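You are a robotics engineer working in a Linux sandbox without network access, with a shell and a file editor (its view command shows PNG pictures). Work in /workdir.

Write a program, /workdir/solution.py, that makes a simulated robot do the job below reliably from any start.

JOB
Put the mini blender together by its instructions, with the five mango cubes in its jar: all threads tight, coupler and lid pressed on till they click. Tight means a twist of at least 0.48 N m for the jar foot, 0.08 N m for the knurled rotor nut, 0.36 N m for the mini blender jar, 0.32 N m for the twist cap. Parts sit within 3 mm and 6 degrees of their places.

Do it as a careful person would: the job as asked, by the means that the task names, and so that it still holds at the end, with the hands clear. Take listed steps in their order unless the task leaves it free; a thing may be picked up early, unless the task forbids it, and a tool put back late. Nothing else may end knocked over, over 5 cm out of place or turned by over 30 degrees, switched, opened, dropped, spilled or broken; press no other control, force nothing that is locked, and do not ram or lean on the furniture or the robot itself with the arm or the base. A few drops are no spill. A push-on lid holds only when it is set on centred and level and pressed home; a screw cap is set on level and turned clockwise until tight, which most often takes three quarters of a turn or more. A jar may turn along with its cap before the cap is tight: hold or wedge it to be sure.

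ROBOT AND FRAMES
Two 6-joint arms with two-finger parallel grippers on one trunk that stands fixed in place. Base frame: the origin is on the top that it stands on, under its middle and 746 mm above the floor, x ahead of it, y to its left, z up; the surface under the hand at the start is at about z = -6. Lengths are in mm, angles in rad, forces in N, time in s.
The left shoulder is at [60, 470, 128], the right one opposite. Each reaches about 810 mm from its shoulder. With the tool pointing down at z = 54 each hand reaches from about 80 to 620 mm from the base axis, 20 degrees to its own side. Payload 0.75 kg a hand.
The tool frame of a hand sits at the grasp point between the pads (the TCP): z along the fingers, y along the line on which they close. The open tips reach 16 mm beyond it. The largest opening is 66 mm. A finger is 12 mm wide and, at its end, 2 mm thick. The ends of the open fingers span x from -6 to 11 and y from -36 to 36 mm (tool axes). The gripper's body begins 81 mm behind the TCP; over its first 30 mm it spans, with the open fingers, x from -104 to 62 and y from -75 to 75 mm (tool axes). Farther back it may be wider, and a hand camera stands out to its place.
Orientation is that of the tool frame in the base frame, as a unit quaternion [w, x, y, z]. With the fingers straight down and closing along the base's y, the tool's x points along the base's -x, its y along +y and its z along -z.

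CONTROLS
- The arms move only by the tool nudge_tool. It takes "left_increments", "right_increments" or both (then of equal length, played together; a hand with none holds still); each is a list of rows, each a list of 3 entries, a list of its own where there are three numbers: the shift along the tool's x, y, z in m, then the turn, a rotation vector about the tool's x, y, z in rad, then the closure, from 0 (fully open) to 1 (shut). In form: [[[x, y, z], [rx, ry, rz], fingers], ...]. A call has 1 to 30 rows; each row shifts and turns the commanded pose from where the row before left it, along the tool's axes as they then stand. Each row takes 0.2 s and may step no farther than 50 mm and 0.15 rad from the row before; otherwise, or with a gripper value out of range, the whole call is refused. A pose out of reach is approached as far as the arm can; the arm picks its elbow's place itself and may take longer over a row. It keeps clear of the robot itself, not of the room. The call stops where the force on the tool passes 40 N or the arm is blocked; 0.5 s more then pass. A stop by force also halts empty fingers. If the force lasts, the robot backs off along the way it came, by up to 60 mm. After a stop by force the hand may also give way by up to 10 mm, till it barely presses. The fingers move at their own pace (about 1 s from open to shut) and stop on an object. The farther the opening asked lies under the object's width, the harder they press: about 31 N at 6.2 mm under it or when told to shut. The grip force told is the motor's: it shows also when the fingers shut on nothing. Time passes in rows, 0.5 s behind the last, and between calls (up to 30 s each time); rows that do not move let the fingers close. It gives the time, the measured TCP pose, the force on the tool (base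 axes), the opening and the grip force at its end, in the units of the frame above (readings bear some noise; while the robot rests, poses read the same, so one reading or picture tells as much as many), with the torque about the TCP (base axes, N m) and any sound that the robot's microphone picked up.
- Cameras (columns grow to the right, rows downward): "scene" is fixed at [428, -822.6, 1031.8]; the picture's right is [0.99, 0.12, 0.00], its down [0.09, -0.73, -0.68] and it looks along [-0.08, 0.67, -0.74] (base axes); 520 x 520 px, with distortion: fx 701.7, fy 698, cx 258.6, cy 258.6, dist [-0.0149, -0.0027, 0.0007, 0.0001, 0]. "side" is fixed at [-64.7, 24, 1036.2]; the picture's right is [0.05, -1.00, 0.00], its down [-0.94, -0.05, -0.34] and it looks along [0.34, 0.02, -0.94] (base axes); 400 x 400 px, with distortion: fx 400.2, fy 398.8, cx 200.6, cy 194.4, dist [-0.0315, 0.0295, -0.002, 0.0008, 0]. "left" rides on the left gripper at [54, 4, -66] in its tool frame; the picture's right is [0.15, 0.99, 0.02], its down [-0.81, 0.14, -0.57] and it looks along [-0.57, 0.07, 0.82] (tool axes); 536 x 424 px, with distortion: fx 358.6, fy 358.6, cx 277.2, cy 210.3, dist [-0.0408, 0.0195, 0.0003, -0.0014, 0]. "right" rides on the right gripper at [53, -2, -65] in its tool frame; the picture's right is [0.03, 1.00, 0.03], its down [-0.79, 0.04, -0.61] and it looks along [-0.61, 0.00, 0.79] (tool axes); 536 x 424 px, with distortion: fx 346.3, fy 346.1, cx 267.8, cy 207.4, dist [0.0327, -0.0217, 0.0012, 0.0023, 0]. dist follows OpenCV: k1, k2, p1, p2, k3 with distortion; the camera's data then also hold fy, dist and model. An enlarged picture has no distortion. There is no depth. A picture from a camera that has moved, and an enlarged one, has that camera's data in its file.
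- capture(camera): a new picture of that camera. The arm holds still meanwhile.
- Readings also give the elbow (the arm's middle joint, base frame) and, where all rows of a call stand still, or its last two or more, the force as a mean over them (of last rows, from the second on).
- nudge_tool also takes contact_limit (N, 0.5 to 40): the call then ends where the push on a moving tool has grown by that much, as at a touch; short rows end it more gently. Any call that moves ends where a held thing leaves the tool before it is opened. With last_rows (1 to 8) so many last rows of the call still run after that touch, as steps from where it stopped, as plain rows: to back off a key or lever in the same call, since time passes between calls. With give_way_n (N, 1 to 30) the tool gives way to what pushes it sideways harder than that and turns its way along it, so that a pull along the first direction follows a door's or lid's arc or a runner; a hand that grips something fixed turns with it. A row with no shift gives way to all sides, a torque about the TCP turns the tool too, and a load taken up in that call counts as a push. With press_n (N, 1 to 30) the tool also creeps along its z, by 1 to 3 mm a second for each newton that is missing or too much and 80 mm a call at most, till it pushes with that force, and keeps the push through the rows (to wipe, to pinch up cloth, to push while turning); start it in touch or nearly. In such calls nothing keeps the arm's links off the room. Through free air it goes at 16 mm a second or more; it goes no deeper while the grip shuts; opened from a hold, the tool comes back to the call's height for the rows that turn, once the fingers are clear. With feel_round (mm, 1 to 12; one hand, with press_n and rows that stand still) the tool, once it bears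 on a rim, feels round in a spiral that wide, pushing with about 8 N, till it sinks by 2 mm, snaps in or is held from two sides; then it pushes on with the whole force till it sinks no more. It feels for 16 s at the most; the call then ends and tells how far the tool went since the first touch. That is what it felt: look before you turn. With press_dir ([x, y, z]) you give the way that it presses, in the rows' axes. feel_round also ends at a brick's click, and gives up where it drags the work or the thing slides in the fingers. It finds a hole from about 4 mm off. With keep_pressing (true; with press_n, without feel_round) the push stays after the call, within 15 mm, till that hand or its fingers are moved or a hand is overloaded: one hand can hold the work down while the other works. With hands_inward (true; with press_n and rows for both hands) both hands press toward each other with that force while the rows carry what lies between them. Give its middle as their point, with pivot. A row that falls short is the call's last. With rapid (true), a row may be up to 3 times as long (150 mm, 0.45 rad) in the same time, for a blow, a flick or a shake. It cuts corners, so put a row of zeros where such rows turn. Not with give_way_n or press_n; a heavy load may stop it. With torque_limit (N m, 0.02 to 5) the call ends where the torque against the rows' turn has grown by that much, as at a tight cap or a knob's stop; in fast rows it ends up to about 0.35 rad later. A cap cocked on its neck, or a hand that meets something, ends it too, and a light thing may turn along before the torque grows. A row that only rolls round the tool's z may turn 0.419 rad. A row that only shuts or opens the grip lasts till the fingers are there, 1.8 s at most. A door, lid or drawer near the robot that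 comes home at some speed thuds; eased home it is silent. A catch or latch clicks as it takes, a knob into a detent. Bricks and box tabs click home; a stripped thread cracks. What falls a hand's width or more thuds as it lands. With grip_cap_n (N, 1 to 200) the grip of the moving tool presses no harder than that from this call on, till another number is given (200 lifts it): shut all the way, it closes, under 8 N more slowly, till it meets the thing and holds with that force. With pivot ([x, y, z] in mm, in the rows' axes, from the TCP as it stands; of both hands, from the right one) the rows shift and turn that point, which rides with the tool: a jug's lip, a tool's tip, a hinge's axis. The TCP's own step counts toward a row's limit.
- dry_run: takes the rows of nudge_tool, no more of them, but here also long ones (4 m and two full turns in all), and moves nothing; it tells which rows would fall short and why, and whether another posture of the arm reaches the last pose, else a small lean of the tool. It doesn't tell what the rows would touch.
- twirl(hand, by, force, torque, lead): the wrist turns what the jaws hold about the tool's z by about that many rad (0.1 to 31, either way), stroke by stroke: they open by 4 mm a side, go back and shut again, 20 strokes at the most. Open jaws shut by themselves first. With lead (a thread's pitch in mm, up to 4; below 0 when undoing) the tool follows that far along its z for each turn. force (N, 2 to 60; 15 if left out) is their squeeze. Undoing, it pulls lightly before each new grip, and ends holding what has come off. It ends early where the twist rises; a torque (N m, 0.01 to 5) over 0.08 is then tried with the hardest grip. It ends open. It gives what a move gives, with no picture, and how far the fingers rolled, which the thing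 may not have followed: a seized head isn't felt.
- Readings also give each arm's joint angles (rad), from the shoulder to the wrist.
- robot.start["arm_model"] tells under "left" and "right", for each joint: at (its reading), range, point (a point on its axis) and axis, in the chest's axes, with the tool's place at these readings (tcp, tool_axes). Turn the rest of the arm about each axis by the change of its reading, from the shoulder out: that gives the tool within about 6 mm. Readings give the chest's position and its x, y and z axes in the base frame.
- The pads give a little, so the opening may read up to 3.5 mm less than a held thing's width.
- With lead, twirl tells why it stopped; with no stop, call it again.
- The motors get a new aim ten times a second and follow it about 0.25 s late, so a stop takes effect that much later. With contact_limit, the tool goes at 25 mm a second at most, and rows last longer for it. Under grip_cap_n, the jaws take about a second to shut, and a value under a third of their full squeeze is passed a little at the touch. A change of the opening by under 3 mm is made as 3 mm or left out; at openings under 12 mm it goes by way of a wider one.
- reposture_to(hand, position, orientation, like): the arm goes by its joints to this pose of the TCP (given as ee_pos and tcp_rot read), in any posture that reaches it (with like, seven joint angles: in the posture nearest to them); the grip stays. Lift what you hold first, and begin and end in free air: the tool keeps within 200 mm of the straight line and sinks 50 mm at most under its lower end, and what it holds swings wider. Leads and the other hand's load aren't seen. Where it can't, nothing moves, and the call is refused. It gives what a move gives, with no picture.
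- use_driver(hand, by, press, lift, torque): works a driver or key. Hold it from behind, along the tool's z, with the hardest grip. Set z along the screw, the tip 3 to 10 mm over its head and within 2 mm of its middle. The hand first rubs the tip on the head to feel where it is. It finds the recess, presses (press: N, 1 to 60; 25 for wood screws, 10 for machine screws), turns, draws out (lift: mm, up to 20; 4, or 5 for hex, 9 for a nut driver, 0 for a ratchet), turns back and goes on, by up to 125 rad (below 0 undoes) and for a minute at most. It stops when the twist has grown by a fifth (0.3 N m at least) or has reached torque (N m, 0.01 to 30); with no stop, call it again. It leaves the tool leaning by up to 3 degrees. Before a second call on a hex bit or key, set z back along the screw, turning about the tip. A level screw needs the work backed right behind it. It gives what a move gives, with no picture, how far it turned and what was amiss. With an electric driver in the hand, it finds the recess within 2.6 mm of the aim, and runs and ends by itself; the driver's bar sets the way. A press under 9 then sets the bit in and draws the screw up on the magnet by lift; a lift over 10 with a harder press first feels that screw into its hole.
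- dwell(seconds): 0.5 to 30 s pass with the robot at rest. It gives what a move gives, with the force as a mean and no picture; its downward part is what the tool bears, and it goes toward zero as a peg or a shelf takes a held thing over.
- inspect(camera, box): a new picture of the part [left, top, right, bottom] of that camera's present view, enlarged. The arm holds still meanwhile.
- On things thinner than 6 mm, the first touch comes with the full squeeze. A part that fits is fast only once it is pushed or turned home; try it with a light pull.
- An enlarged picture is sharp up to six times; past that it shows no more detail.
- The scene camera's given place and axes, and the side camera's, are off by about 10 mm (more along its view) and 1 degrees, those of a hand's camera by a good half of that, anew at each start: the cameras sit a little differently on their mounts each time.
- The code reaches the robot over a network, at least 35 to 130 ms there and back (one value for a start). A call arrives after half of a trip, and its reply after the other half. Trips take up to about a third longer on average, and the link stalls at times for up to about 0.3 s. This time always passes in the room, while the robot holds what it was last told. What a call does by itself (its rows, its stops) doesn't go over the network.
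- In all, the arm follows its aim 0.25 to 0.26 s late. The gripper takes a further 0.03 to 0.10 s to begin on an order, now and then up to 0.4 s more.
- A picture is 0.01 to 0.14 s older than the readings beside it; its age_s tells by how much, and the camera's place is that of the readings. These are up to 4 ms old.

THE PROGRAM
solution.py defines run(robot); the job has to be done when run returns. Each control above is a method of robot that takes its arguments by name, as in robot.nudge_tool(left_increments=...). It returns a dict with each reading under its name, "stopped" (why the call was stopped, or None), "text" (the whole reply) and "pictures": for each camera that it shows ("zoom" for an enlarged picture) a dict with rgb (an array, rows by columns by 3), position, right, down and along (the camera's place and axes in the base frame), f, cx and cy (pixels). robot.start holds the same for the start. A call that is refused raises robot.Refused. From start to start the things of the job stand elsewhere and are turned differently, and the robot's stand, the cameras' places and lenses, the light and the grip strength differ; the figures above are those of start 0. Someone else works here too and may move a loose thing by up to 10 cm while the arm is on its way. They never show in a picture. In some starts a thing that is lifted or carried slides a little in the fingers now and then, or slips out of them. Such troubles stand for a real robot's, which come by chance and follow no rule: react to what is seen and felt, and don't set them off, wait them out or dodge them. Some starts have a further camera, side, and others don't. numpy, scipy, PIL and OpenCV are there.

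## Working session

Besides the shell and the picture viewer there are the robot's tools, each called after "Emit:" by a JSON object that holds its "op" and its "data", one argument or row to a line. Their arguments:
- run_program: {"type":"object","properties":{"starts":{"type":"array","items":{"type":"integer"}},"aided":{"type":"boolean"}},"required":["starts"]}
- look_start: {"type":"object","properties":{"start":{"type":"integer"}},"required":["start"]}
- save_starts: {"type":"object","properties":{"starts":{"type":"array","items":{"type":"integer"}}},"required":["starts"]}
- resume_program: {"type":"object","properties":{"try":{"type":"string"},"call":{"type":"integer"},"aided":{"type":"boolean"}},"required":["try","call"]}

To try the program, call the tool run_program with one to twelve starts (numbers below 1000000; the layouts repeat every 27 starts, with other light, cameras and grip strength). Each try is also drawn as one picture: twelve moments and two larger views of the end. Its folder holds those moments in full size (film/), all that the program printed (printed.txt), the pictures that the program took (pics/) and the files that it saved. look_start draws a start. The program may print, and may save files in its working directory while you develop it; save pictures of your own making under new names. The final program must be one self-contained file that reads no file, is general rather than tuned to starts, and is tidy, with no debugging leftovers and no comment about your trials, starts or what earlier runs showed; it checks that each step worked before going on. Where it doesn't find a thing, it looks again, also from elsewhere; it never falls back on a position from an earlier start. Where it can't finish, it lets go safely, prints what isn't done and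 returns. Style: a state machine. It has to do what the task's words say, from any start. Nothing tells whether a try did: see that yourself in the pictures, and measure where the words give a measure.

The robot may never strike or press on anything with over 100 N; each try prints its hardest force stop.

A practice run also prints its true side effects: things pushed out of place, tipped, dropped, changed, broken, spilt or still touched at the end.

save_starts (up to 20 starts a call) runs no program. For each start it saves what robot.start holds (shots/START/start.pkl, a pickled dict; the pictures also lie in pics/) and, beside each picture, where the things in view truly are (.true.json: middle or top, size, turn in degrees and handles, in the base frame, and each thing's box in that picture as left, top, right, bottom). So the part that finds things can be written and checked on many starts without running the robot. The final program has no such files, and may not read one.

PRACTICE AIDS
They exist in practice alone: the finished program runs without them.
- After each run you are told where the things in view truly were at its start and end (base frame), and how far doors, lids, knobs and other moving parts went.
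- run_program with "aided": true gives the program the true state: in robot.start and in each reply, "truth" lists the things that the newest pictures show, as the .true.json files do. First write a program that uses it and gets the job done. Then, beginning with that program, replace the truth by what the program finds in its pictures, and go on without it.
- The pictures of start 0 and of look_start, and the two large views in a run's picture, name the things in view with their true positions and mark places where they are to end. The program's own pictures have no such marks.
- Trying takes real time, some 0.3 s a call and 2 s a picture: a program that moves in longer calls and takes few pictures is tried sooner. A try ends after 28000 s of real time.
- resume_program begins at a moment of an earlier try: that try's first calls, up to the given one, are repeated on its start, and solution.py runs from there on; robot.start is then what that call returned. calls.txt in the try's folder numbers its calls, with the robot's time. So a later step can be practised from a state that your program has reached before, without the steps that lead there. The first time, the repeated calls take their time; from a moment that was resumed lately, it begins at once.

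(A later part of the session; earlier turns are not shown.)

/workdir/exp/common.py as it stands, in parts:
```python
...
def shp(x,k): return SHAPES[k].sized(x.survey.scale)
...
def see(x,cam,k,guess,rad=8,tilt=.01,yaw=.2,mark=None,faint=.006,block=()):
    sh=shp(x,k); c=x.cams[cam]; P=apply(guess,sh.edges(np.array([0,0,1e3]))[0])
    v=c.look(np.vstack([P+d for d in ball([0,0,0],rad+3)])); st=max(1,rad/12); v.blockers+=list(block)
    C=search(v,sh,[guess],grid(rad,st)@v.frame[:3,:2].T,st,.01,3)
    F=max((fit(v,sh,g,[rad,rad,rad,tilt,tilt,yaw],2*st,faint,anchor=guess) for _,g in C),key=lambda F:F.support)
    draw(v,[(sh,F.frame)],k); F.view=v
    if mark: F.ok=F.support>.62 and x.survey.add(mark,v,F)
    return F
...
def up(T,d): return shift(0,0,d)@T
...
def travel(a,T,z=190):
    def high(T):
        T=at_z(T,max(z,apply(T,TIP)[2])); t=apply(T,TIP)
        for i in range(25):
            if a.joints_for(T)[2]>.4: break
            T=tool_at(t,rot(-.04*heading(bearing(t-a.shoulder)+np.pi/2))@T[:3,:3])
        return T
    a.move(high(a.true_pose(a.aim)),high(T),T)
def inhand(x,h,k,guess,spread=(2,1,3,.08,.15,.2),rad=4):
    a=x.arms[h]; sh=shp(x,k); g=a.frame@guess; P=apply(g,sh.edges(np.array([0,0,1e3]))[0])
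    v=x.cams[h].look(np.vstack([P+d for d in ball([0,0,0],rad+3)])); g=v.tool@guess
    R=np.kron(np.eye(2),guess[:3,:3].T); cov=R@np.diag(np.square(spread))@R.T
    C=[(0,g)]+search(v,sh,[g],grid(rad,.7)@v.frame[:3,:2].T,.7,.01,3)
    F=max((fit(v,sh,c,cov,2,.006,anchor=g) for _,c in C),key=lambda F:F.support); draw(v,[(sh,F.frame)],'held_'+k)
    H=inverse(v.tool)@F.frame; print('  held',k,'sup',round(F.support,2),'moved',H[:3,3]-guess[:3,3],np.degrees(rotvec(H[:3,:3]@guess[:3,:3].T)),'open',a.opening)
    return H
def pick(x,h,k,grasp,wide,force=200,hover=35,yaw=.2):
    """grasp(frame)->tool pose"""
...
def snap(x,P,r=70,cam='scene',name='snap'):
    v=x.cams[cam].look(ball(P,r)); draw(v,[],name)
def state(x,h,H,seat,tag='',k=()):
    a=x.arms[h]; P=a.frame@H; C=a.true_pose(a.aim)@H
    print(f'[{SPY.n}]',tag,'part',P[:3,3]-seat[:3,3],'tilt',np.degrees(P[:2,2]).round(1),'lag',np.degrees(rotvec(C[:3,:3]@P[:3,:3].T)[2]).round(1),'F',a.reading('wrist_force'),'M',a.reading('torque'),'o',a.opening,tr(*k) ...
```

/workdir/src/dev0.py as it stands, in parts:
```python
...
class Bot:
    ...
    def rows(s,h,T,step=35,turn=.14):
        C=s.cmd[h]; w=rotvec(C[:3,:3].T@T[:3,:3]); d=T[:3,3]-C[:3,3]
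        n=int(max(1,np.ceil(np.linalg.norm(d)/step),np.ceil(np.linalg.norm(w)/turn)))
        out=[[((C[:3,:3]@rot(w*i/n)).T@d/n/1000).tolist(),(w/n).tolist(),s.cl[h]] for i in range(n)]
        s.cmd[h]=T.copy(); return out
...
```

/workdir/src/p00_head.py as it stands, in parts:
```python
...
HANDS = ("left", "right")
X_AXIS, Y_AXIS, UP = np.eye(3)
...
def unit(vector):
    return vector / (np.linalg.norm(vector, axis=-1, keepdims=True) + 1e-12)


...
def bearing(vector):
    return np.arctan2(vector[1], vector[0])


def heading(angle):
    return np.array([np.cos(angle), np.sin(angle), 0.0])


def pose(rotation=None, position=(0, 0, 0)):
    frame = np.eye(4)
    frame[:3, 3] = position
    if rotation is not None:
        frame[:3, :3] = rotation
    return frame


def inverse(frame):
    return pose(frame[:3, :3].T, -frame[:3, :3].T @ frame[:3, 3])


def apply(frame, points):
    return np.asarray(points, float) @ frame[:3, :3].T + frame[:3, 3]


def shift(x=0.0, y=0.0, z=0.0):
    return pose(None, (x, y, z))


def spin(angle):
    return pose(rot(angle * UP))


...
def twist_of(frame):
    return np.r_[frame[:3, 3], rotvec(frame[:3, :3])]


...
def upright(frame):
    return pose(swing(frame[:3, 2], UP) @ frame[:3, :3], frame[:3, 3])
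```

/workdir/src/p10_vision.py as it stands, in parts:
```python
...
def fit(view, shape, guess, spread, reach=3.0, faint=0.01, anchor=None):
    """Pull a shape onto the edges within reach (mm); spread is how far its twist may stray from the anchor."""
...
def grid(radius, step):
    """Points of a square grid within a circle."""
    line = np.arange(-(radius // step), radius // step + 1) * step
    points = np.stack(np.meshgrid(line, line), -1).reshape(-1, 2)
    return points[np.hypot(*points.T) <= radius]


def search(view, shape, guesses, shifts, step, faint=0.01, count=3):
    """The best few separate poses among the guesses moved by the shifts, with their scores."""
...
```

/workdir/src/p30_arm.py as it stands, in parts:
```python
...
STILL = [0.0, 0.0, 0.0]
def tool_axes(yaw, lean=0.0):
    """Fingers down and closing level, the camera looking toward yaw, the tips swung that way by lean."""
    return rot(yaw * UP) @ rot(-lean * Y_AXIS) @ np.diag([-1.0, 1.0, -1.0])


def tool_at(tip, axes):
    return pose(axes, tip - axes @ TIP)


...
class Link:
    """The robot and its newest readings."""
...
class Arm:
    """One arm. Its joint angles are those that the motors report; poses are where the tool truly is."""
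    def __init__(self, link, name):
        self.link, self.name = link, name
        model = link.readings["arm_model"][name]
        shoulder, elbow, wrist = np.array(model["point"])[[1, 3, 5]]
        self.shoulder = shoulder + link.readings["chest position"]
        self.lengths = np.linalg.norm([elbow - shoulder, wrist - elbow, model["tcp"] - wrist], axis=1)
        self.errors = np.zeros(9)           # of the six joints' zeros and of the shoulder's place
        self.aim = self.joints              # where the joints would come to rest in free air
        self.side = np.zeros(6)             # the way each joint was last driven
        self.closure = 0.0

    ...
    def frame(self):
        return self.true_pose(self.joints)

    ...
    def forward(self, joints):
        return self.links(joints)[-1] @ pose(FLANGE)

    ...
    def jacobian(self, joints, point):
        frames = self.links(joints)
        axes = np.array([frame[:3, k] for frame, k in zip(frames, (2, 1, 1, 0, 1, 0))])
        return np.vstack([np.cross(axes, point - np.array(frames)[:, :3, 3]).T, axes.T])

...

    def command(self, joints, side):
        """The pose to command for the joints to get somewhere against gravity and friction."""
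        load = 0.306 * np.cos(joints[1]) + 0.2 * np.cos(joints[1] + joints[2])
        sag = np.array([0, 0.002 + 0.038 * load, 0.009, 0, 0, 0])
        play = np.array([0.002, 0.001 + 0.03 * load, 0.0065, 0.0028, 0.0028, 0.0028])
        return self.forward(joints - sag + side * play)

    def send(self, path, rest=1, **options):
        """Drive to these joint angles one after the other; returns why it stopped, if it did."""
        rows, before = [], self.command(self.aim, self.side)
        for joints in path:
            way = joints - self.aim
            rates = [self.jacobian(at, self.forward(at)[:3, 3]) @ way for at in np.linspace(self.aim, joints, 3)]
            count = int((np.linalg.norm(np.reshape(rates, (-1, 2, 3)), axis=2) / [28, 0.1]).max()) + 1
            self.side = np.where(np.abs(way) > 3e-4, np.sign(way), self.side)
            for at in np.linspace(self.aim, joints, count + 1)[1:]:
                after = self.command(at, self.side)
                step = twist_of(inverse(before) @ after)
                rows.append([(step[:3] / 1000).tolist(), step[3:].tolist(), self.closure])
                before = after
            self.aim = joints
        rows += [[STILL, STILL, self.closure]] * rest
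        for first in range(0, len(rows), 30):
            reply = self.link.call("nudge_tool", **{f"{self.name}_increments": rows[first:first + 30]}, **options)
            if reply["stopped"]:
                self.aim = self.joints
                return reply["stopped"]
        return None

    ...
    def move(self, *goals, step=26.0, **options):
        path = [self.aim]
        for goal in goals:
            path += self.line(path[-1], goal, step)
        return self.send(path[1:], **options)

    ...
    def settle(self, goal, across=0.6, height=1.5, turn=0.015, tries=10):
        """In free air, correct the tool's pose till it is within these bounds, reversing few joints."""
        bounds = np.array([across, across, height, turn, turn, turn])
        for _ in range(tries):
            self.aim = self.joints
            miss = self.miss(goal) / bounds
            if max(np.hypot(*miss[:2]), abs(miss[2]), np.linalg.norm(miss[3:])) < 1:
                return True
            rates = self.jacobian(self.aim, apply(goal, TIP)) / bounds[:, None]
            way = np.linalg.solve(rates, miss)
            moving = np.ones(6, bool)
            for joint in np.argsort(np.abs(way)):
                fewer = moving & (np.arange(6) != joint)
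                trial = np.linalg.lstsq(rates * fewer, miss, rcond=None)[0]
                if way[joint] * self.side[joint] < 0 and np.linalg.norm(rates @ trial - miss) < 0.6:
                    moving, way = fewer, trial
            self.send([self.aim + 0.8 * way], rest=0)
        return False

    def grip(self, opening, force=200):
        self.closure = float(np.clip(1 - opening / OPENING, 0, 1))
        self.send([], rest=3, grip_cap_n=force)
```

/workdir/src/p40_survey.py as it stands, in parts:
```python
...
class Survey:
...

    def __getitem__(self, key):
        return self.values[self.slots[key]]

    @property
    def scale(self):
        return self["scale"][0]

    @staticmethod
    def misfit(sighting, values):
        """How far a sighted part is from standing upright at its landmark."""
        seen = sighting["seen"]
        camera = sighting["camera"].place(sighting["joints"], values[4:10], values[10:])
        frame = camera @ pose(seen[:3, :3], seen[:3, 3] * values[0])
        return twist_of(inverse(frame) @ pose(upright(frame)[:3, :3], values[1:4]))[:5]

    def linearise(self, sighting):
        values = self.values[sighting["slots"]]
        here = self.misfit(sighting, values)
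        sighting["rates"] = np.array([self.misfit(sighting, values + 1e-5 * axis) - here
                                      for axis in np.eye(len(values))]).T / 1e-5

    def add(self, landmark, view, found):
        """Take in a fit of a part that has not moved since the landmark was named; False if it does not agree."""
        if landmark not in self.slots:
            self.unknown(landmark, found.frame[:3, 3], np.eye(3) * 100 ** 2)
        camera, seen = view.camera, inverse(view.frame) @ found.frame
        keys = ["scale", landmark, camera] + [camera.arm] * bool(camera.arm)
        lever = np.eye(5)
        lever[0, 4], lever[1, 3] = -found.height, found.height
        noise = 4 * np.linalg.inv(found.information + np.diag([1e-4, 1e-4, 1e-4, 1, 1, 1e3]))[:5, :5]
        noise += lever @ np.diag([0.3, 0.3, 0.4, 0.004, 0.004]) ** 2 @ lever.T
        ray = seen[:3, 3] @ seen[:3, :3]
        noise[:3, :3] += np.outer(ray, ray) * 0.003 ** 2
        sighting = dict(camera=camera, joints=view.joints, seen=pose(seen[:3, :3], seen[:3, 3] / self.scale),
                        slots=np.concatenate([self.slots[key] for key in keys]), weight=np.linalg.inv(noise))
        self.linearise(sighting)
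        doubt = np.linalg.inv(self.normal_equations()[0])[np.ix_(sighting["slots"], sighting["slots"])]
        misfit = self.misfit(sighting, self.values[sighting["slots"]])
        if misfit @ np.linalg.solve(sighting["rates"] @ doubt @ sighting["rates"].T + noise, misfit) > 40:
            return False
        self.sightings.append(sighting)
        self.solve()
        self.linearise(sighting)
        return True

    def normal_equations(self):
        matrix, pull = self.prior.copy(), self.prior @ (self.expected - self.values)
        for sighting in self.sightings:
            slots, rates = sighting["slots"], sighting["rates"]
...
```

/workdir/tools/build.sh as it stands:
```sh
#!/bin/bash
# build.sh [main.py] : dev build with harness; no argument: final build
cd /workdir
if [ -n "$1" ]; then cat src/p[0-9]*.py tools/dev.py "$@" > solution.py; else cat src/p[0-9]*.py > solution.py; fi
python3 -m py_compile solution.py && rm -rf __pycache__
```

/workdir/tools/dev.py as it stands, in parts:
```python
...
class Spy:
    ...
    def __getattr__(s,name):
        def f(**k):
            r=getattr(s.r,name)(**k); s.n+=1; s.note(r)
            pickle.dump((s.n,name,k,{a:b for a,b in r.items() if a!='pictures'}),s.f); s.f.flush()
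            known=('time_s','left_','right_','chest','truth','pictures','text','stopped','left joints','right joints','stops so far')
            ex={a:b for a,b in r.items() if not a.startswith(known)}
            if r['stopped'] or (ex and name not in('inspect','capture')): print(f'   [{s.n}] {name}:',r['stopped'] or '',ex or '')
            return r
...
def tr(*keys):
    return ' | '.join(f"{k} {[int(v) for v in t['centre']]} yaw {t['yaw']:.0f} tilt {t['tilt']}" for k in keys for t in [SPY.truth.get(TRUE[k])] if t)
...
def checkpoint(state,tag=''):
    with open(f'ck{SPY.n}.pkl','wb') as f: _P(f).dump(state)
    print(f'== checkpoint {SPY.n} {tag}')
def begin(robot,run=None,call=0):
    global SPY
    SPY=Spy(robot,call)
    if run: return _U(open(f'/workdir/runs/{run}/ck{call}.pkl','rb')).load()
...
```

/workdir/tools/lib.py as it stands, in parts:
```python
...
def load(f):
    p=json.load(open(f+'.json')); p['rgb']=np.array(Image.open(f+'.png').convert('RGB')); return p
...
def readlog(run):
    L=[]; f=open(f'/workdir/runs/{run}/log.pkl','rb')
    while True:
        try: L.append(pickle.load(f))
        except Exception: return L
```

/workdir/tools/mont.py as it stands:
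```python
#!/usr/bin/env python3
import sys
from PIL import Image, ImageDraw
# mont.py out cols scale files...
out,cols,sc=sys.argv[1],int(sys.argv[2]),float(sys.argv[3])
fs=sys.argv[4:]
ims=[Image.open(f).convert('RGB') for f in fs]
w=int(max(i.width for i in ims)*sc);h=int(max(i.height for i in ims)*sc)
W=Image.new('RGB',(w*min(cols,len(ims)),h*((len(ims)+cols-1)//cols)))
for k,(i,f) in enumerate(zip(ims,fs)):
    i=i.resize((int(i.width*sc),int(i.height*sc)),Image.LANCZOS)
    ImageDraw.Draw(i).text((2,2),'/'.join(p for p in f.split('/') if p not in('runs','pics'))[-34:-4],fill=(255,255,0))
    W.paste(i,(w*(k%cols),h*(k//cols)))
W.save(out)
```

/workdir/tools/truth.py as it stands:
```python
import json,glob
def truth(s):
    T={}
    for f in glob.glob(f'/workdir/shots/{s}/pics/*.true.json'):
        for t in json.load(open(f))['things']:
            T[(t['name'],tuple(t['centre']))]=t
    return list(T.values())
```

Emit:
{"op": "run_program", "data": {
  "starts": [34],
  "aided": true
}}

```text
start 34: the program ran to its end; ended at 139 s after 78 calls; force stops 0; side effects: none; picture: runs/014_start34/film.png
truly, at the start (base frame, mm): mini blender base middle [294.0, -11.0, 39.0], turned 177.0 degrees; four-winged rotor middle [276.0, 337.0, 2.0], turned 75.0 degrees; sealing ring middle [427.0, 283.0, 20.0], turned 52.0 degrees; mango cube middle [159.0, -295.0, 12.0], turned 159.0 degrees; mango cube middle [176.0, -244.0, 12.0], turned -73.0 degrees; mango cube middle [216.0, -302.0, 12.0], turned 142.0 degrees; mango cube middle [225.0, -244.0, 12.0], turned -2.0 degrees; mango cube middle [54.0, -276.0, 1.0], turned -156.0 degrees; drive coupler middle [250.0, 180.0, 2.0], turned -131.0 degrees; jar foot middle [408.0, 184.0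, 19.0], turned -74.0 degrees; knurled rotor nut middle [263.0, 254.0, 2.0], turned -76.0 degrees; mini blender jar middle [354.0, -190.0, 60.0], turned 122.0 degrees; mini blender lid middle [209.0, -168.0, 10.0], turned 120.0 degrees; twist cap middle [342.0, -320.0, 8.0], turned 164.0 degrees; mini blender leaflet middle [547.0, -38.0, 114.0], turned -99.0 degrees; blender jar tray middle [263.0, -228.0, -3.0], turned -95.0 degrees
truly, at the end (base frame, mm): mini blender base middle [294.0, -11.0, 39.0], turned 177.0 degrees; four-winged rotor middle [276.0, 337.0, 2.0], turned 75.0 degrees; sealing ring middle [427.0, 283.0, 20.0], turned 52.0 degrees; mango cube middle [159.0, -295.0, 12.0], turned 159.0 degrees; mango cube middle [176.0, -244.0, 12.0], turned -73.0 degrees; mango cube middle [216.0, -302.0, 12.0], turned 142.0 degrees; mango cube middle [225.0, -244.0, 12.0], turned -2.0 degrees; mango cube middle [54.0, -276.0, 1.0], turned -156.0 degrees; drive coupler middle [294.0, -11.0, 85.0], turned -163.0 degrees; jar foot middle [408.0, 184.0, 19.0], turned -74.0 degrees; knurled rotor nut middle [263.0, 254.0, 2.0], turned -76.0 degrees; mini blender jar middle [354.0, -190.0, 60.0], turned 122.0 degrees; mini blender lid middle [209.0, -168.0, 10.0], turned 120.0 degrees; twist cap middle [342.0, -320.0, 8.0], turned 164.0 degrees; mini blender leaflet middle [547.0, -38.0, 114.0], turned -99.0 degrees; blender jar tray middle [263.0, -228.0, -3.0], turned -95.0 degrees
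lt 0
   [64] nudge_tool:  {'head pan, tilt': [0.017, 1.075]}
[64] 7 part [-0.42  0.65  7.31] tilt [-0.2  0. ] lag -0.2 F [-0.7  2.1  1.9] M [ 0.02 -0.07 -0.01] o 23.8 coupler [293, -10, 93] yaw -138 tilt 2 | base [294, -11, 39] yaw 177 tilt 0
   [65] nudge_tool:  {'head pan, tilt': [0.017, 1.075]}
[65] 5 part [-0.5   0.81  5.79] tilt [ 0.  -0.1] lag -0.2 F [-1.9  2.4  2.1] M [ 0.25  0.06 -0.02] o 23.8 coupler [293, -10, 92] yaw -138 tilt 2 | base [294, -11, 39] yaw 177 tilt 0
   [66] nudge_tool:  {'head pan, tilt': [0.017, 1.075]}
[66] 3 part [-0.06  0.18  4.2 ] tilt [-0.1 -0. ] lag -0.1 F [-3.   5.2  2.6] M [ 0.25  0.1  -0.01] o 23.8 coupler [293, -10, 90] yaw -138 tilt 2 | base [294, -11, 39] yaw 177 tilt 0
   [67] nudge_tool:  {'head pan, tilt': [0.017, 1.075]}
[67] 0 part [ 0.27 -0.44  0.61] tilt [-0.2  0. ] lag -0.2 F [ 2.3 -2.8  3.5] M [ 0.26  0.08 -0.01] o 23.8 coupler [294, -11, 87] yaw -138 tilt 2 | base [294, -11, 39] yaw 177 tilt 0
   [68] nudge_tool:  {'head pan, tilt': [0.017, 1.075]}
[68] -3 part [ 0.68 -1.2  -0.91] tilt [-0.2  0.2] lag -0.1 F [ 4.4 -8.3 10.6] M [ 0.29  0.05 -0.01] o 23.8 coupler [294, -11, 85] yaw -138 tilt 2 | base [294, -11, 39] yaw 177 tilt 0
   [69] nudge_tool:  {'head pan, tilt': [0.017, 1.075]}
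[69] -6 part [ 0.78 -1.3  -1.01] tilt [-0.2  0.2] lag -0.1 F [ 4.7 -8.3 13.6] M [ 0.32  0.05 -0.01] o 23.8 coupler [294, -12, 85] yaw -138 tilt 2 | base [294, -11, 39] yaw 177 tilt 0
   [70] nudge_tool:  {'head pan, tilt': [0.017, 1.075]}
[70] -9 part [ 0.89 -1.31 -1.04] tilt [-0.3  0.5] lag -0.2 F [ 3.4 -6.2 16.6] M [ 0.32  0.04 -0.01] o 23.8 coupler [294, -12, 85] yaw -138 tilt 2 | base [294, -11, 39] yaw 177 tilt 0
   [71] nudge_tool:  {'head pan, tilt': [0.017, 1.075]}
[71] -12 part [ 0.93 -1.33 -1.13] tilt [-0.4  0.6] lag -0.2 F [ 2.5 -5.1 16.9] M [0.37 0.05 0.02] o 23.8 coupler [294, -12, 85] yaw -138 tilt 1 | base [294, -11, 39] yaw 177 tilt 0
   [72] nudge_tool:  {'head pan, tilt': [0.017, 1.075]}
[72] -15 part [ 0.98 -1.31 -1.13] tilt [-0.5  0.8] lag -0.2 F [ 2.  -2.5 19.9] M [ 0.39  0.09 -0.02] o 23.8 coupler [294, -11, 85] yaw -138 tilt 1 | base [294, -11, 39] yaw 177 tilt 0
  held coupler sup 0.93 moved [ 0.88 -0.1  -1.62] [-0.16  0.03  1.43] open 23.8
   [74] nudge_tool:  {'head pan, tilt': [0.017, 1.075]}
   [75] nudge_tool:  {'head pan, tilt': [0.017, 1.075]}
   [76] nudge_tool:  {'head pan, tilt': [0.017, 1.075]}
coupler [294, -11, 85] yaw -163 tilt 0 | base [294, -11, 39] yaw 177 tilt 0
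== checkpoint 78 coupler
```

```bash
cd /workdir && sed -i "s/'stops so far')/'stops so far','head pan')/" tools/dev.py; grep -v "{'head pan, tilt': \[0.017, 1.075\]}" runs/014_start34/printed.txt | head -24 | cut -c1-250; python3 - <<'E'
import pickle,numpy as np
for s in range(40):
    st=pickle.load(open(f'/workdir/shots/{s}/start.pkl','rb'))
    if 'head pan, tilt' in st: print(s,st['head pan, tilt'],st['pictures']['scene']['position'],st['pictures']['scene']['f'],end=' | ')
E
python3 tools/mont.py /tmp/a.png 4 0.55 $(ls runs/014_start34/fits/* | tail -7)
```

```text
left foot 0.83 True [ 6.61 10.8   3.59] 1.0081 [ 0.03 -0.09 -0.05  3.47 -0.14  0.35] [-0.02 -0.   -0.  ]
right lid 0.84 True [ 8.97  5.72 -0.36] 1.0091 [-0.26 -0.06 -0.31  3.39 -2.98 -1.  ] [0.52 0.1  0.24]
== checkpoint 48 calibrated
pick coupler sup 0.92 [-4.46  0.04 -0.74] leeway 0.56
  miss [ 0.01 -0.61 -0.34]
  gripped 21.6 32.8 [ 0.   -0.06  0.06]
  held coupler sup 0.7 moved [-0.82  0.37  1.47] [-0.15 -1.83 -1.78] open 21.6
  held coupler sup 0.72 moved [-0.08 -0.17  0.21] [-0.03  0.56  0.53] open 21.6
base 0.7788115984839696 [-2.7  -0.42 -0.7 ]
True
== checkpoint 62 over pin
[63] 9 part [-0.03  0.76  9.41] tilt [-0.2  0. ] lag -0.2 F [ 1.8 -3.4  4.9] M [0.18 0.15 0.  ] o 23.8 coupler [293, -10, 95] yaw -138 tilt 2 | base [294, -11, 39] yaw 177 tilt 0
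[64] 7 part [-0.42  0.65  7.31] tilt [-0.2  0. ] lag -0.2 F [-0.7  2.1  1.9] M [ 0.02 -0.07 -0.01] o 23.8 coupler [293, -10, 93] yaw -138 tilt 2 | base [294, -11, 39] yaw 177 tilt 0
[65] 5 part [-0.5   0.81  5.79] tilt [ 0.  -0.1] lag -0.2 F [-1.9  2.4  2.1] M [ 0.25  0.06 -0.02] o 23.8 coupler [293, -10, 92] yaw -138 tilt 2 | base [294, -11, 39] yaw 177 tilt 0
[66] 3 part [-0.06  0.18  4.2 ] tilt [-0.1 -0. ] lag -0.1 F [-3.   5.2  2.6] M [ 0.25  0.1  -0.01] o 23.8 coupler [293, -10, 90] yaw -138 tilt 2 | base [294, -11, 39] yaw 177 tilt 0
[67] 0 part [ 0.27 -0.44  0.61] tilt [-0.2  0. ] lag -0.2 F [ 2.3 -2.8  3.5] M [ 0.26  0.08 -0.01] o 23.8 coupler [294, -11, 87] yaw -138 tilt 2 | base [294, -11, 39] yaw 177 tilt 0
[68] -3 part [ 0.68 -1.2  -0.91] tilt [-0.2  0.2] lag -0.1 F [ 4.4 -8.3 10.6] M [ 0.29  0.05 -0.01] o 23.8 coupler [294, -11, 85] yaw -138 tilt 2 | base [294, -11, 39] yaw 177 tilt 0
[69] -6 part [ 0.78 -1.3  -1.01] tilt [-0.2  0.2] lag -0.1 F [ 4.7 -8.3 13.6] M [ 0.32  0.05 -0.01] o 23.8 coupler [294, -12, 85] yaw -138 tilt 2 | base [294, -11, 39] yaw 177 tilt 0
[70] -9 part [ 0.89 -1.31 -1.04] tilt [-0.3  0.5] lag -0.2 F [ 3.4 -6.2 16.6] M [ 0.32  0.04 -0.01] o 23.8 coupler [294, -12, 85] yaw -138 tilt 2 | base [294, -11, 39] yaw 177 tilt 0
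[71] -12 part [ 0.93 -1.33 -1.13] tilt [-0.4  0.6] lag -0.2 F [ 2.5 -5.1 16.9] M [0.37 0.05 0.02] o 23.8 coupler [294, -12, 85] yaw -138 tilt 1 | base [294, -11, 39] yaw 177 tilt 0
[72] -15 part [ 0.98 -1.31 -1.13] tilt [-0.5  0.8] lag -0.2 F [ 2.  -2.5 19.9] M [ 0.39  0.09 -0.02] o 23.8 coupler [294, -11, 85] yaw -138 tilt 1 | base [294, -11, 39] yaw 177 tilt 0
  held coupler sup 0.93 moved [ 0.88 -0.1  -1.62] [-0.16  0.03  1.43] open 23.8
coupler [294, -11, 85] yaw -163 tilt 0 | base [294, -11, 39] yaw 177 tilt 0
== checkpoint 78 coupler
29 [-0.033, 0.846] [-71.7  -2.9 654.8] 251.1 | 34 [0.017, 1.075] [-88.    1.3 636.5] 271.6 | 
```

View /tmp/a.png

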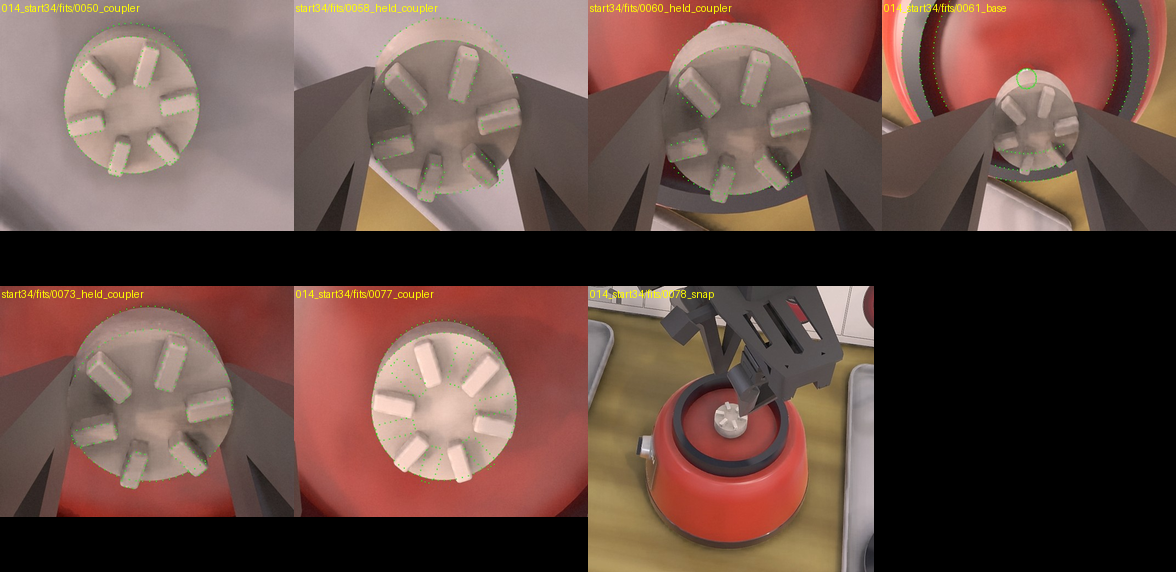

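```bash
cd /workdir && python3 - <<'E'
exec(open('/workdir/tools/lib.py').read())
L=readlog('014_start34')
for n,name,k,r in L[53:78]:
    t=[t for t in r.get('truth') or [] if t['name']=='drive coupler']
    if name=='nudge_tool': print(n,r.get('time_s'),r.get('left_opening'),r.get('left_grip_force'),t and (t[0]['centre'],t[0]['yaw'],t[0]['foot_top_z']),[l for l in r['text'].split('\n') if not l.startswith(('left','right','chest','time','head','truth','stops'))])
print(list(L[68][3].keys()))
E
```

```text
54 110.1 40.0 0.1 ([250.0, 180.0, 2.0], -131.0, [-6.0, 9.0]) []
55 111.7 21.6 32.7 ([250.0, 180.0, 2.0], -130.0, [-6.0, 10.0]) []
56 112.9 21.6 32.8 ([250.0, 180.0, 2.0], -130.0, [-6.0, 10.0]) []
57 115.1 21.6 32.4 ([249.0, 179.0, 51.0], -130.0, [43.0, 58.0]) []
59 119.9 21.6 33.5 ([296.0, -11.0, 122.0], -137.0, [114.0, 131.0]) []
62 121.9 23.5 33.5 ([293.0, -10.0, 97.0], -138.0, [89.0, 105.0]) []
63 123.1 23.8 33.7 ([293.0, -10.0, 95.0], -138.0, [87.0, 104.0]) []
64 124.1 23.8 32.9 ([293.0, -10.0, 93.0], -138.0, [85.0, 101.0]) []
65 125.3 23.8 33.2 ([293.0, -10.0, 92.0], -138.0, [83.0, 100.0]) []
66 126.3 23.8 32.6 ([293.0, -10.0, 90.0], -138.0, [82.0, 98.0]) []
67 127.5 23.8 32.9 ([294.0, -11.0, 87.0], -138.0, [79.0, 95.0]) []
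68 128.7 23.8 32.7 ([294.0, -11.0, 85.0], -138.0, [77.0, 93.0]) []
69 129.9 23.8 33.1 ([294.0, -12.0, 85.0], -138.0, [77.0, 93.0]) []
70 131.1 23.8 32.5 ([294.0, -12.0, 85.0], -138.0, [77.0, 93.0]) []
71 132.3 23.8 32.7 ([294.0, -12.0, 85.0], -138.0, [77.0, 93.0]) []
72 133.5 23.8 33.3 ([294.0, -11.0, 85.0], -138.0, [77.0, 93.0]) []
74 135.7 23.8 32.6 ([294.0, -12.0, 100.0], -138.0, [92.0, 108.0]) []
75 137.3 39.8 0.2 ([294.0, -11.0, 85.0], -163.0, [77.0, 93.0]) []
76 138.5 39.8 0.1 ([294.0, -11.0, 85.0], -163.0, [77.0, 93.0]) []
['stopped', 'text', 'time_s', 'left_ee_pos', 'left_tcp_rot', 'left_wrist_force', 'left_torque', 'left_opening', 'left_grip_force', 'left_joint angles', 'left_elbow', 'right_ee_pos', 'right_tcp_rot', 'right_wrist_force', 'right_torque', 'right_opening', 'right_grip_force', 'right_joint angles', 'right_elbow', "left joints allow a turn about the tool's z of", 'chest position', 'chest axes', 'head pan, tilt', 'truth']
```

```bash
cd /workdir && cat > exp/e7.py <<'E'
def run(robot):
    x=begin(robot,'014_start34',78); h='left'; a=x.arms[h]; s=x.survey.scale; seat=x.seat
    T=tool_at(seat[:3,3]+[0,0,11.9*s],tool_axes(bearing(seat[:3,3]-a.shoulder))); H=inverse(T)@seat
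    a.grip(4); a.move(up(T,8),step=6); a.settle(up(T,7))
    for d in (3,0,-5,-10,-15,-18,-21,-24,-27,-30,-25,-20,-10,0,10):
        a.move(up(T,d),step=2); state(x,h,H,seat,d,['coupler'])
    a.closure=0; a.move(up(T,40)); see(x,h,'coupler',seat,5); snap(x,seat[:3,3],50); print(tr('coupler','base'))
    checkpoint(x,'coupler')
E
tools/build.sh exp/common.py exp/e7.py
```

```text
(no output)
```

Emit:
{"op": "resume_program", "data": {
  "try": "014_start34",
  "call": 78,
  "aided": true
}}

```text
start 34: the program ran to its end; ended at 168 s after 21 calls; force stops 1, the hardest at 44 N; side effects: none; picture: runs/015_start34/film.png
truly, at the start (base frame, mm): mini blender base middle [294.0, -11.0, 39.0], turned 177.0 degrees; four-winged rotor middle [276.0, 337.0, 2.0], turned 75.0 degrees; sealing ring middle [427.0, 283.0, 20.0], turned 52.0 degrees; mango cube middle [159.0, -295.0, 12.0], turned 159.0 degrees; mango cube middle [176.0, -244.0, 12.0], turned -73.0 degrees; mango cube middle [216.0, -302.0, 12.0], turned 142.0 degrees; mango cube middle [225.0, -244.0, 12.0], turned -2.0 degrees; mango cube middle [54.0, -276.0, 1.0], turned -156.0 degrees; drive coupler middle [250.0, 180.0, 2.0], turned -131.0 degrees; jar foot middle [408.0, 184.0, 19.0], turned -74.0 degrees; knurled rotor nut middle [263.0, 254.0, 2.0], turned -76.0 degrees; mini blender jar middle [354.0, -190.0, 60.0], turned 122.0 degrees; mini blender lid middle [209.0, -168.0, 10.0], turned 120.0 degrees; twist cap middle [342.0, -320.0, 8.0], turned 164.0 degrees; mini blender leaflet middle [547.0, -38.0, 114.0], turned -99.0 degrees; blender jar tray middle [263.0, -228.0, -3.0], turned -95.0 degrees
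truly, at the end (base frame, mm): mini blender base middle [294.0, -11.0, 39.0], turned 177.0 degrees; four-winged rotor middle [276.0, 337.0, 2.0], turned 75.0 degrees; sealing ring middle [427.0, 283.0, 20.0], turned 52.0 degrees; mango cube middle [159.0, -295.0, 12.0], turned 159.0 degrees; mango cube middle [176.0, -244.0, 12.0], turned -73.0 degrees; mango cube middle [216.0, -302.0, 12.0], turned 142.0 degrees; mango cube middle [225.0, -244.0, 12.0], turned -2.0 degrees; mango cube middle [54.0, -276.0, 1.0], turned -156.0 degrees; drive coupler middle [294.0, -11.0, 84.0], turned -164.0 degrees; jar foot middle [408.0, 184.0, 19.0], turned -74.0 degrees; knurled rotor nut middle [263.0, 254.0, 2.0], turned -76.0 degrees; mini blender jar middle [354.0, -190.0, 60.0], turned 122.0 degrees; mini blender lid middle [209.0, -168.0, 10.0], turned 120.0 degrees; twist cap middle [342.0, -320.0, 8.0], turned 164.0 degrees; mini blender leaflet middle [547.0, -38.0, 114.0], turned -99.0 degrees; blender jar tray middle [263.0, -228.0, -3.0], turned -95.0 degrees
[82] 3 part [-0.49 -0.51  5.44] tilt [0.2 0.5] lag 0.2 F [  7.9 -16.4   4.1] M [ 0.27  0.07 -0.04] o 3.7 coupler [294, -11, 85] yaw -163 tilt 0
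[83] 0 part [-0.34 -0.55  5.35] tilt [0.1 0.5] lag 0.2 F [ 1.3 -2.8 10.3] M [ 0.44  0.05 -0.03] o 3.7 coupler [294, -11, 85] yaw -163 tilt 0
[84] -5 part [-0.29 -0.67  5.14] tilt [-0.   0.8] lag -0.1 F [-2.6  4.  14.1] M [ 0.28  0.06 -0.04] o 3.6 coupler [294, -11, 85] yaw -163 tilt 0
[85] -10 part [-0.02 -0.85  5.02] tilt [-0.2  1.1] lag -0.0 F [ 0.4  0.5 21.3] M [0.55 0.21 0.02] o 3.6 coupler [294, -11, 85] yaw -163 tilt 2
   [86] nudge_tool:  {'heard': 'snap'}
[86] -15 part [-0.26 -0.59  4.1 ] tilt [-0.2  1.2] lag -0.0 F [-0.4  1.2 24.6] M [ 0.64  0.1  -0.01] o 3.6 coupler [294, -11, 84] yaw -163 tilt 1
[87] -18 part [-0.2  -0.7   4.09] tilt [-0.3  1.5] lag -0.1 F [-0.6  3.2 28.3] M [0.74 0.14 0.  ] o 3.6 coupler [294, -11, 84] yaw -163 tilt 1
[88] -21 part [-0.09 -0.88  4.08] tilt [-0.3  1.6] lag -0.1 F [-1.6  3.6 31.8] M [0.74 0.18 0.02] o 3.6 coupler [294, -11, 84] yaw -163 tilt 1
[89] -24 part [-0.03 -0.99  4.07] tilt [-0.5  1.8] lag -0.1 F [-2.7  5.  35.7] M [0.84 0.17 0.01] o 3.6 coupler [294, -11, 84] yaw -163 tilt 1
[90] -27 part [ 0.11 -1.02  4.08] tilt [-0.6  1.9] lag -0.1 F [-2.6  6.4 38.4] M [ 0.89  0.21 -0.02] o 3.6 coupler [294, -11, 84] yaw -163 tilt 1
   [91] nudge_tool: stopped in row 3 (left hand): the force on the tool passed its limit at 44 N (the readings are from after the stop); the commanded pose is now the measured one 
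[91] -30 part [-0.62 -0.47  4.46] tilt [-0.5  2. ] lag 0.0 F [-5.9 11.2 -3. ] M [-0.26 -0.13  0.01] o 3.7 coupler [294, -11, 84] yaw -163 tilt 0
[92] -25 part [ 1.95 -1.64  4.32] tilt [-1.4  2. ] lag 0.1 F [-5.6 11.3 24. ] M [ 0.58  0.21 -0.02] o 3.6 coupler [294, -11, 84] yaw -163 tilt 0
[93] -20 part [ 2.5  -3.28  4.53] tilt [-1.5  2.1] lag 0.2 F [-8.1 14.7 -0.3] M [-0.17 -0.09  0.01] o 3.7 coupler [294, -11, 84] yaw -164 tilt 0
[94] -10 part [ 2.51 -2.72  9.82] tilt [-1.3  1.8] lag 0.1 F [-6.9 13.1 -3.2] M [-0.23 -0.11  0.04] o 3.7 coupler [294, -11, 84] yaw -164 tilt 0
[95] 0 part [ 2.42 -1.83 17.53] tilt [-1.3  1.6] lag 0.0 F [-6.1 11.4 -4.1] M [-0.25 -0.06  0.02] o 3.7 coupler [294, -11, 84] yaw -164 tilt 0
[96] 10 part [ 2.22 -1.56 25.65] tilt [-1.2  1.5] lag 0.0 F [-5.2  9.7 -5.9] M [-0.24 -0.11 -0.03] o 3.7 coupler [294, -11, 84] yaw -164 tilt 0
coupler [294, -11, 84] yaw -164 tilt 0 | base [294, -11, 39] yaw 177 tilt 0
== checkpoint 99 coupler
```

```bash
cd /workdir && cat > /tmp/f.py <<'E'
exec(open('/workdir/tools/lib.py').read())
for run in ('012_start7','012_start3'):
  D=pickle.load(open(f'runs/{run}/D.pkl','rb'))
  class R: start=pickle.load(open(f'shots/{run[-1]}/start.pkl','rb'))
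  for h in HANDS[:1]:
    a=Arm(Link(R),h)
    q0,c0,q,F,M=[np.array([d[k] for d in D if d[0]==h]) for k in range(1,6)]
    s=np.sign(q-q0); ok=np.abs(q-q0)>.03
    for back in (0,100,150,180,200):
      tau=np.array([a.jacobian(k,apply(a.forward(k),[0,0,-back])).T@np.r_[f/1000,m] for k,f,m in zip(q,F,M)])
      print(back,[ (round(np.mean((tau*s)[ok[:,j],j]),2),round(np.std((tau*s)[ok[:,j],j]),2)) for j in range(6)])
E
python3 /tmp/f.py | sed 's/np.float64//g'
```

```text
0 [((0.02), (0.31)), ((0.13), (0.61)), ((-2.26), (0.63)), ((-0.0), (0.16)), ((0.17), (1.29)), ((-0.02), (0.03))]
100 [((-0.0), (0.16)), ((-0.49), (0.39)), ((-1.65), (0.33)), ((-0.04), (0.08)), ((-0.04), (0.64)), ((-0.02), (0.03))]
150 [((-0.02), (0.09)), ((-0.8), (0.34)), ((-1.35), (0.2)), ((-0.05), (0.05)), ((-0.15), (0.32)), ((-0.02), (0.03))]
180 [((-0.02), (0.07)), ((-0.98), (0.34)), ((-1.17), (0.15)), ((-0.06), (0.03)), ((-0.21), (0.13)), ((-0.02), (0.03))]
200 [((-0.03), (0.07)), ((-1.11), (0.36)), ((-1.05), (0.14)), ((-0.07), (0.03)), ((-0.26), (0.03)), ((-0.02), (0.03))]
0 [((0.04), (0.28)), ((-0.03), (0.51)), ((-1.88), (0.61)), ((-0.04), (0.15)), ((0.18), (1.17)), ((-0.02), (0.03))]
100 [((0.0), (0.14)), ((-0.59), (0.36)), ((-1.35), (0.31)), ((-0.07), (0.08)), ((-0.02), (0.59)), ((-0.02), (0.03))]
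150 [((-0.01), (0.09)), ((-0.87), (0.34)), ((-1.08), (0.17)), ((-0.08), (0.05)), ((-0.13), (0.3)), ((-0.02), (0.03))]
180 [((-0.02), (0.08)), ((-1.04), (0.35)), ((-0.92), (0.12)), ((-0.09), (0.04)), ((-0.19), (0.13)), ((-0.02), (0.03))]
200 [((-0.03), (0.08)), ((-1.15), (0.37)), ((-0.82), (0.12)), ((-0.09), (0.04)), ((-0.23), (0.07)), ((-0.02), (0.03))]
```

```bash
cd /workdir
python3 - <<'E'
s=open('src/p30_arm.py').read()
a=s.index("    def command(self"); b=s.index("        rows += [[STILL")
s=s[:a]+'''    @staticmethod
    def slack(joints):
        """How far each joint sags, and how far its friction holds it back."""
        load = 0.306 * np.cos(joints[1]) + 0.2 * np.cos(joints[1] + joints[2])
        return (np.array([0, 0.002 + 0.038 * load, 0.009, 0, 0, 0]),
                np.array([0.002, 0.001 + 0.03 * abs(load), 0.0065, 0.0028, 0.0028, 0.0028]))

    @property
    def command(self):
        sag, play = self.slack(self.aim)
        return self.forward(self.aim - sag + self.side * play)

    def anchor(self):
        """After a move through free air, take the joints to be where the command puts them."""
        joints, play = self.joints, self.slack(self.aim)[1]
        side = self.side + (self.aim - joints) / play
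        went = np.sign(np.round((joints - self.departure) / 0.002))
        self.side = np.where(went, went * np.clip(side * went, 0.4, 1.1), np.clip(side, -2, 2))
        self.aim = joints

    def send(self, path, rest=1, eager=1000.0, **options):
        """Drive to these joint angles one after the other; returns why it stopped, if it did."""
        rows, self.departure = [], self.joints
        for joints in path:
            way = joints - self.aim
            rates = [self.jacobian(at, self.forward(at)[:3, 3]) @ way for at in np.linspace(self.aim, joints, 3)]
            count = int((np.linalg.norm(np.reshape(rates, (-1, 2, 3)), axis=2) / [26, 0.1]).max()) + 1
            for _ in range(count):
                before, self.aim = self.command, self.aim + way / count
                self.side = np.clip(self.side + np.clip(eager * way, -1.3, 1.3),
                                    np.minimum(self.side, -1), np.maximum(self.side, 1))
                step = twist_of(inverse(before) @ self.command)
                rows.append([(step[:3] / 1000).tolist(), step[3:].tolist(), self.closure])
'''+s[b:]
s=s.replace("""            self.aim = self.joints
            miss = self""","""            self.anchor()
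            miss = self""")
s=s.replace("self.send([self.aim + 0.8 * way], rest=0)","self.send([self.aim + 0.4 * way, self.aim + 0.8 * way], rest=0)")
s=s.replace("        self.side = np.zeros(6) ","        self.departure = self.joints        # where they stood before the last move\n        self.side = np.zeros(6) ")
s=s.replace("    def grip(self","""    def relax(self):
        \"\"\"Take the push off whatever the hand bears on, without moving.\"\"\"
        self.send(np.linspace(self.aim, self.joints, 4)[1:], eager=0)

    def grip(self""")
open('src/p30_arm.py','w').write(s)
s=open('exp/common.py').read()
s=s.replace("C=[(0,g)]+search(v,sh,[g],grid(rad,.7)@v.frame[:3,:2].T,.7,.01,3)","C=[(0,g)]+search(v,sh,[shift(*d*unit(g[:3,3]-v.eye))@g for d in(-4,-2,0,2,4)],grid(rad,.7)@v.frame[:3,:2].T,.7,.01,5)")
s=s.replace("F=max((fit(v,sh,c,cov,2,.006,anchor=g) for _,c in C),key=lambda F:F.support);","F=max((fit(v,sh,c,cov,r,.006,anchor=g) for _,c in C for r in (1,3)),key=lambda F:F.support);")
s+='''
def wall(r,z,az,side,lean=0):
    """grip of a wall at azimuth az of a part at the origin; side=+1: camera ahead anticlockwise"""
    return tool_at(r*heading(az)+z*UP,tool_axes(az+side*np.pi/2,lean))
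def about(C,ang,dz=0): return shift(*C[:2],dz)@spin(ang)@shift(*-C[:2])
'''
open('exp/common.py','w').write(s)
E
cat > exp/e8.py <<'E'
def run(robot):
    x=begin(robot,'015_start34',99); h='left'; a=x.arms[h]; s=x.survey.scale
    for b in x.arms.values(): b.departure=b.joints
    H=pick(x,h,'foot',lambda P:shift(*P[:3,3])@wall(39*s,25*s,bearing(P[:3,3]-a.shoulder)+np.pi/2,-1),20,yaw=1e-4)
    B=x.at['base']; C=B[:3,3]; az=bearing(C-a.shoulder)
    T=shift(*C+[0,0,85*s])@wall(39*s,25*s,az-np.pi/2,1); seat=pose(upright(T@H)[:3,:3],C+[0,0,85*s]); T=seat@inverse(H)
    travel(a,up(T,35),160)
    H=inhand(x,h,'foot',H); F=see(x,h,'base',B,6,yaw=1e-4,block=[(shp(x,'foot'),a.frame@H)]); print('base',F.support,F.share,F.frame[:3,3]-C)
    seat=pose(upright(T@H)[:3,:3],C+[0,0,85*s]); T=seat@inverse(H); a.move(up(T,19),step=6); print(a.settle(up(T,18))); x.H=H; x.seat=seat
    for d in (12,9,6,3,0,-3):
        a.move(up(T,d),step=2); state(x,h,H,seat,d,['foot'])
    snap(x,seat[:3,3],70,'side'); checkpoint(x,'foot on')
    for t in range(20,181,20):
        a.move(about(C,-np.radians(t-10),-3)@T,about(C,-np.radians(t),-3)@T); state(x,h,H,seat,t,['foot','base'])
    checkpoint(x,'foot turned')
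E
tools/build.sh exp/common.py exp/e8.py
```

```text
(no output)
```

Emit:
{"op": "resume_program", "data": {
  "try": "015_start34",
  "call": 99,
  "aided": true
}}

```text
start 34: the program ran to its end; ended at 219 s after 37 calls; force stops 1, the hardest at 44 N; side effects: mb foot is still touched; picture: runs/016_start34/film.png
truly, at the start (base frame, mm): mini blender base middle [294.0, -11.0, 39.0], turned 177.0 degrees; four-winged rotor middle [276.0, 337.0, 2.0], turned 75.0 degrees; sealing ring middle [427.0, 283.0, 20.0], turned 52.0 degrees; mango cube middle [159.0, -295.0, 12.0], turned 159.0 degrees; mango cube middle [176.0, -244.0, 12.0], turned -73.0 degrees; mango cube middle [216.0, -302.0, 12.0], turned 142.0 degrees; mango cube middle [225.0, -244.0, 12.0], turned -2.0 degrees; mango cube middle [54.0, -276.0, 1.0], turned -156.0 degrees; drive coupler middle [250.0, 180.0, 2.0], turned -131.0 degrees; jar foot middle [408.0, 184.0, 19.0], turned -74.0 degrees; knurled rotor nut middle [263.0, 254.0, 2.0], turned -76.0 degrees; mini blender jar middle [354.0, -190.0, 60.0], turned 122.0 degrees; mini blender lid middle [209.0, -168.0, 10.0], turned 120.0 degrees; twist cap middle [342.0, -320.0, 8.0], turned 164.0 degrees; mini blender leaflet middle [547.0, -38.0, 114.0], turned -99.0 degrees; blender jar tray middle [263.0, -228.0, -3.0], turned -95.0 degrees
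truly, at the end (base frame, mm): mini blender base middle [293.0, -3.0, 39.0], turned 102.0 degrees; four-winged rotor middle [276.0, 337.0, 2.0], turned 75.0 degrees; mango cube middle [159.0, -295.0, 12.0], turned 159.0 degrees; mango cube middle [176.0, -244.0, 12.0], turned -73.0 degrees; mango cube middle [216.0, -302.0, 12.0], turned 142.0 degrees; mango cube middle [225.0, -244.0, 12.0], turned -2.0 degrees; mango cube middle [54.0, -276.0, 1.0], turned -156.0 degrees; drive coupler middle [293.0, -4.0, 84.0], turned 121.0 degrees; jar foot middle [293.0, -4.0, 101.0], turned 96.0 degrees; knurled rotor nut middle [263.0, 254.0, 2.0], turned -76.0 degrees; mini blender jar middle [354.0, -190.0, 60.0], turned 122.0 degrees; mini blender lid middle [209.0, -168.0, 10.0], turned 120.0 degrees; twist cap middle [342.0, -320.0, 8.0], turned 164.0 degrees; blender jar tray middle [263.0, -228.0, -3.0], turned -95.0 degrees; mini blender leaflet middle [547.0, -38.0, 114.0], turned -99.0 degrees; small fruit board middle [211.0, -283.0, -2.0], turned 85.0 degrees
[121] 12 part [ 0.13  0.09 11.53] tilt [-0.1 -0. ] lag -0.1 F [ 10.9 -18.2   2.6] M [0.18 0.15 0.02] o 3.0 foot [294, -11, 111] yaw -98 tilt 1
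[122] 9 part [0.18 0.25 9.98] tilt [-0.   0.1] lag -0.0 F [  9.6 -16.5   2.3] M [0.21 0.15 0.  ] o 3.0 foot [294, -11, 109] yaw -98 tilt 1
[123] 6 part [-0.09  0.86  6.66] tilt [ 0.  -0.1] lag 0.1 F [ 10.2 -17.3   0.9] M [0.2  0.2  0.02] o 3.0 foot [294, -10, 106] yaw -98 tilt 1
[124] 3 part [0.05 0.61 2.68] tilt [-0.   0.1] lag 0.1 F [  8.8 -15.   -0.5] M [0.24 0.23 0.03] o 3.0 foot [294, -11, 102] yaw -98 tilt 0
[125] 0 part [0.24 0.57 2.56] tilt [-0.2  0.3] lag 0.1 F [  9.5 -16.1   5. ] M [0.36 0.12 0.04] o 3.0 foot [294, -11, 102] yaw -98 tilt 0
[126] -3 part [0.33 0.18 2.6 ] tilt [-0.3  0.7] lag 0.0 F [ 3.5 -5.6  3.7] M [ 0.12 -0.03  0.02] o 3.0 foot [294, -11, 102] yaw -98 tilt 0
== checkpoint 127 foot on
[128] 20 part [0.15 0.12 2.06] tilt [-0.1  0.8] lag -0.1 F [-9.1 15.8  1.1] M [-0.07 -0.14  0.03] o 3.0 foot [294, -11, 102] yaw -118 tilt 0 | base [294, -11, 39] yaw 178 tilt 0
[129] 40 part [ 0.06 -0.16  1.77] tilt [0.  0.6] lag -0.3 F [-7.2 12.3  0.4] M [-0.04 -0.07  0.06] o 2.9 foot [294, -11, 102] yaw -138 tilt 0 | base [294, -11, 39] yaw 178 tilt 0
[130] 60 part [0.36 0.21 1.59] tilt [-0.   0.7] lag -0.3 F [-7.8 13.9 -0.3] M [-0.28 -0.01  0.07] o 2.9 foot [294, -11, 102] yaw -157 tilt 0 | base [294, -11, 39] yaw 178 tilt 0
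[131] 80 part [1.69 1.09 1.14] tilt [0.  0.4] lag -2.4 F [-9.4 17.8 -0.7] M [-0.14 -0.12  0.38] o 3.3 foot [294, -11, 101] yaw -173 tilt 0 | base [294, -11, 39] yaw 178 tilt 0
[132] 100 part [6.86 3.55 0.92] tilt [-0.3  0.4] lag -4.2 F [ 11.1 -17.7   5.5] M [0.25 0.29 0.5 ] o 4.7 foot [294, -11, 101] yaw 178 tilt 0 | base [294, -11, 39] yaw 178 tilt 0
[133] 120 part [0.41 1.43 0.27] tilt [-0.   0.6] lag -2.2 F [  9.4 -20.5   4.7] M [0.34 0.11 0.35] o 4.0 foot [290, -10, 101] yaw 152 tilt 0 | base [290, -10, 39] yaw 158 tilt 0
[134] 140 part [ 1.89  3.54 -0.06] tilt [-0.1  0.3] lag -2.9 F [-3.1  5.  -8. ] M [-0.21 -0.05  0.36] o 4.1 foot [292, -6, 101] yaw 133 tilt 0 | base [292, -6, 39] yaw 139 tilt 0
[135] 160 part [ 1.97  3.18 -1.3 ] tilt [-0.1  0.2] lag -3.0 F [  8.7 -18.3   3.3] M [0.3  0.13 0.44] o 4.6 foot [291, -5, 101] yaw 118 tilt 0 | base [291, -5, 39] yaw 123 tilt 0
[136] 180 part [ 1.96  4.35 -0.96] tilt [-0.5 -0.2] lag -3.2 F [  5.6 -11.    1.9] M [-0.23 -0.07  0.46] o 4.4 foot [293, -3, 101] yaw 97 tilt 0 | base [293, -3, 39] yaw 103 tilt 0
== checkpoint 136 foot turned
```

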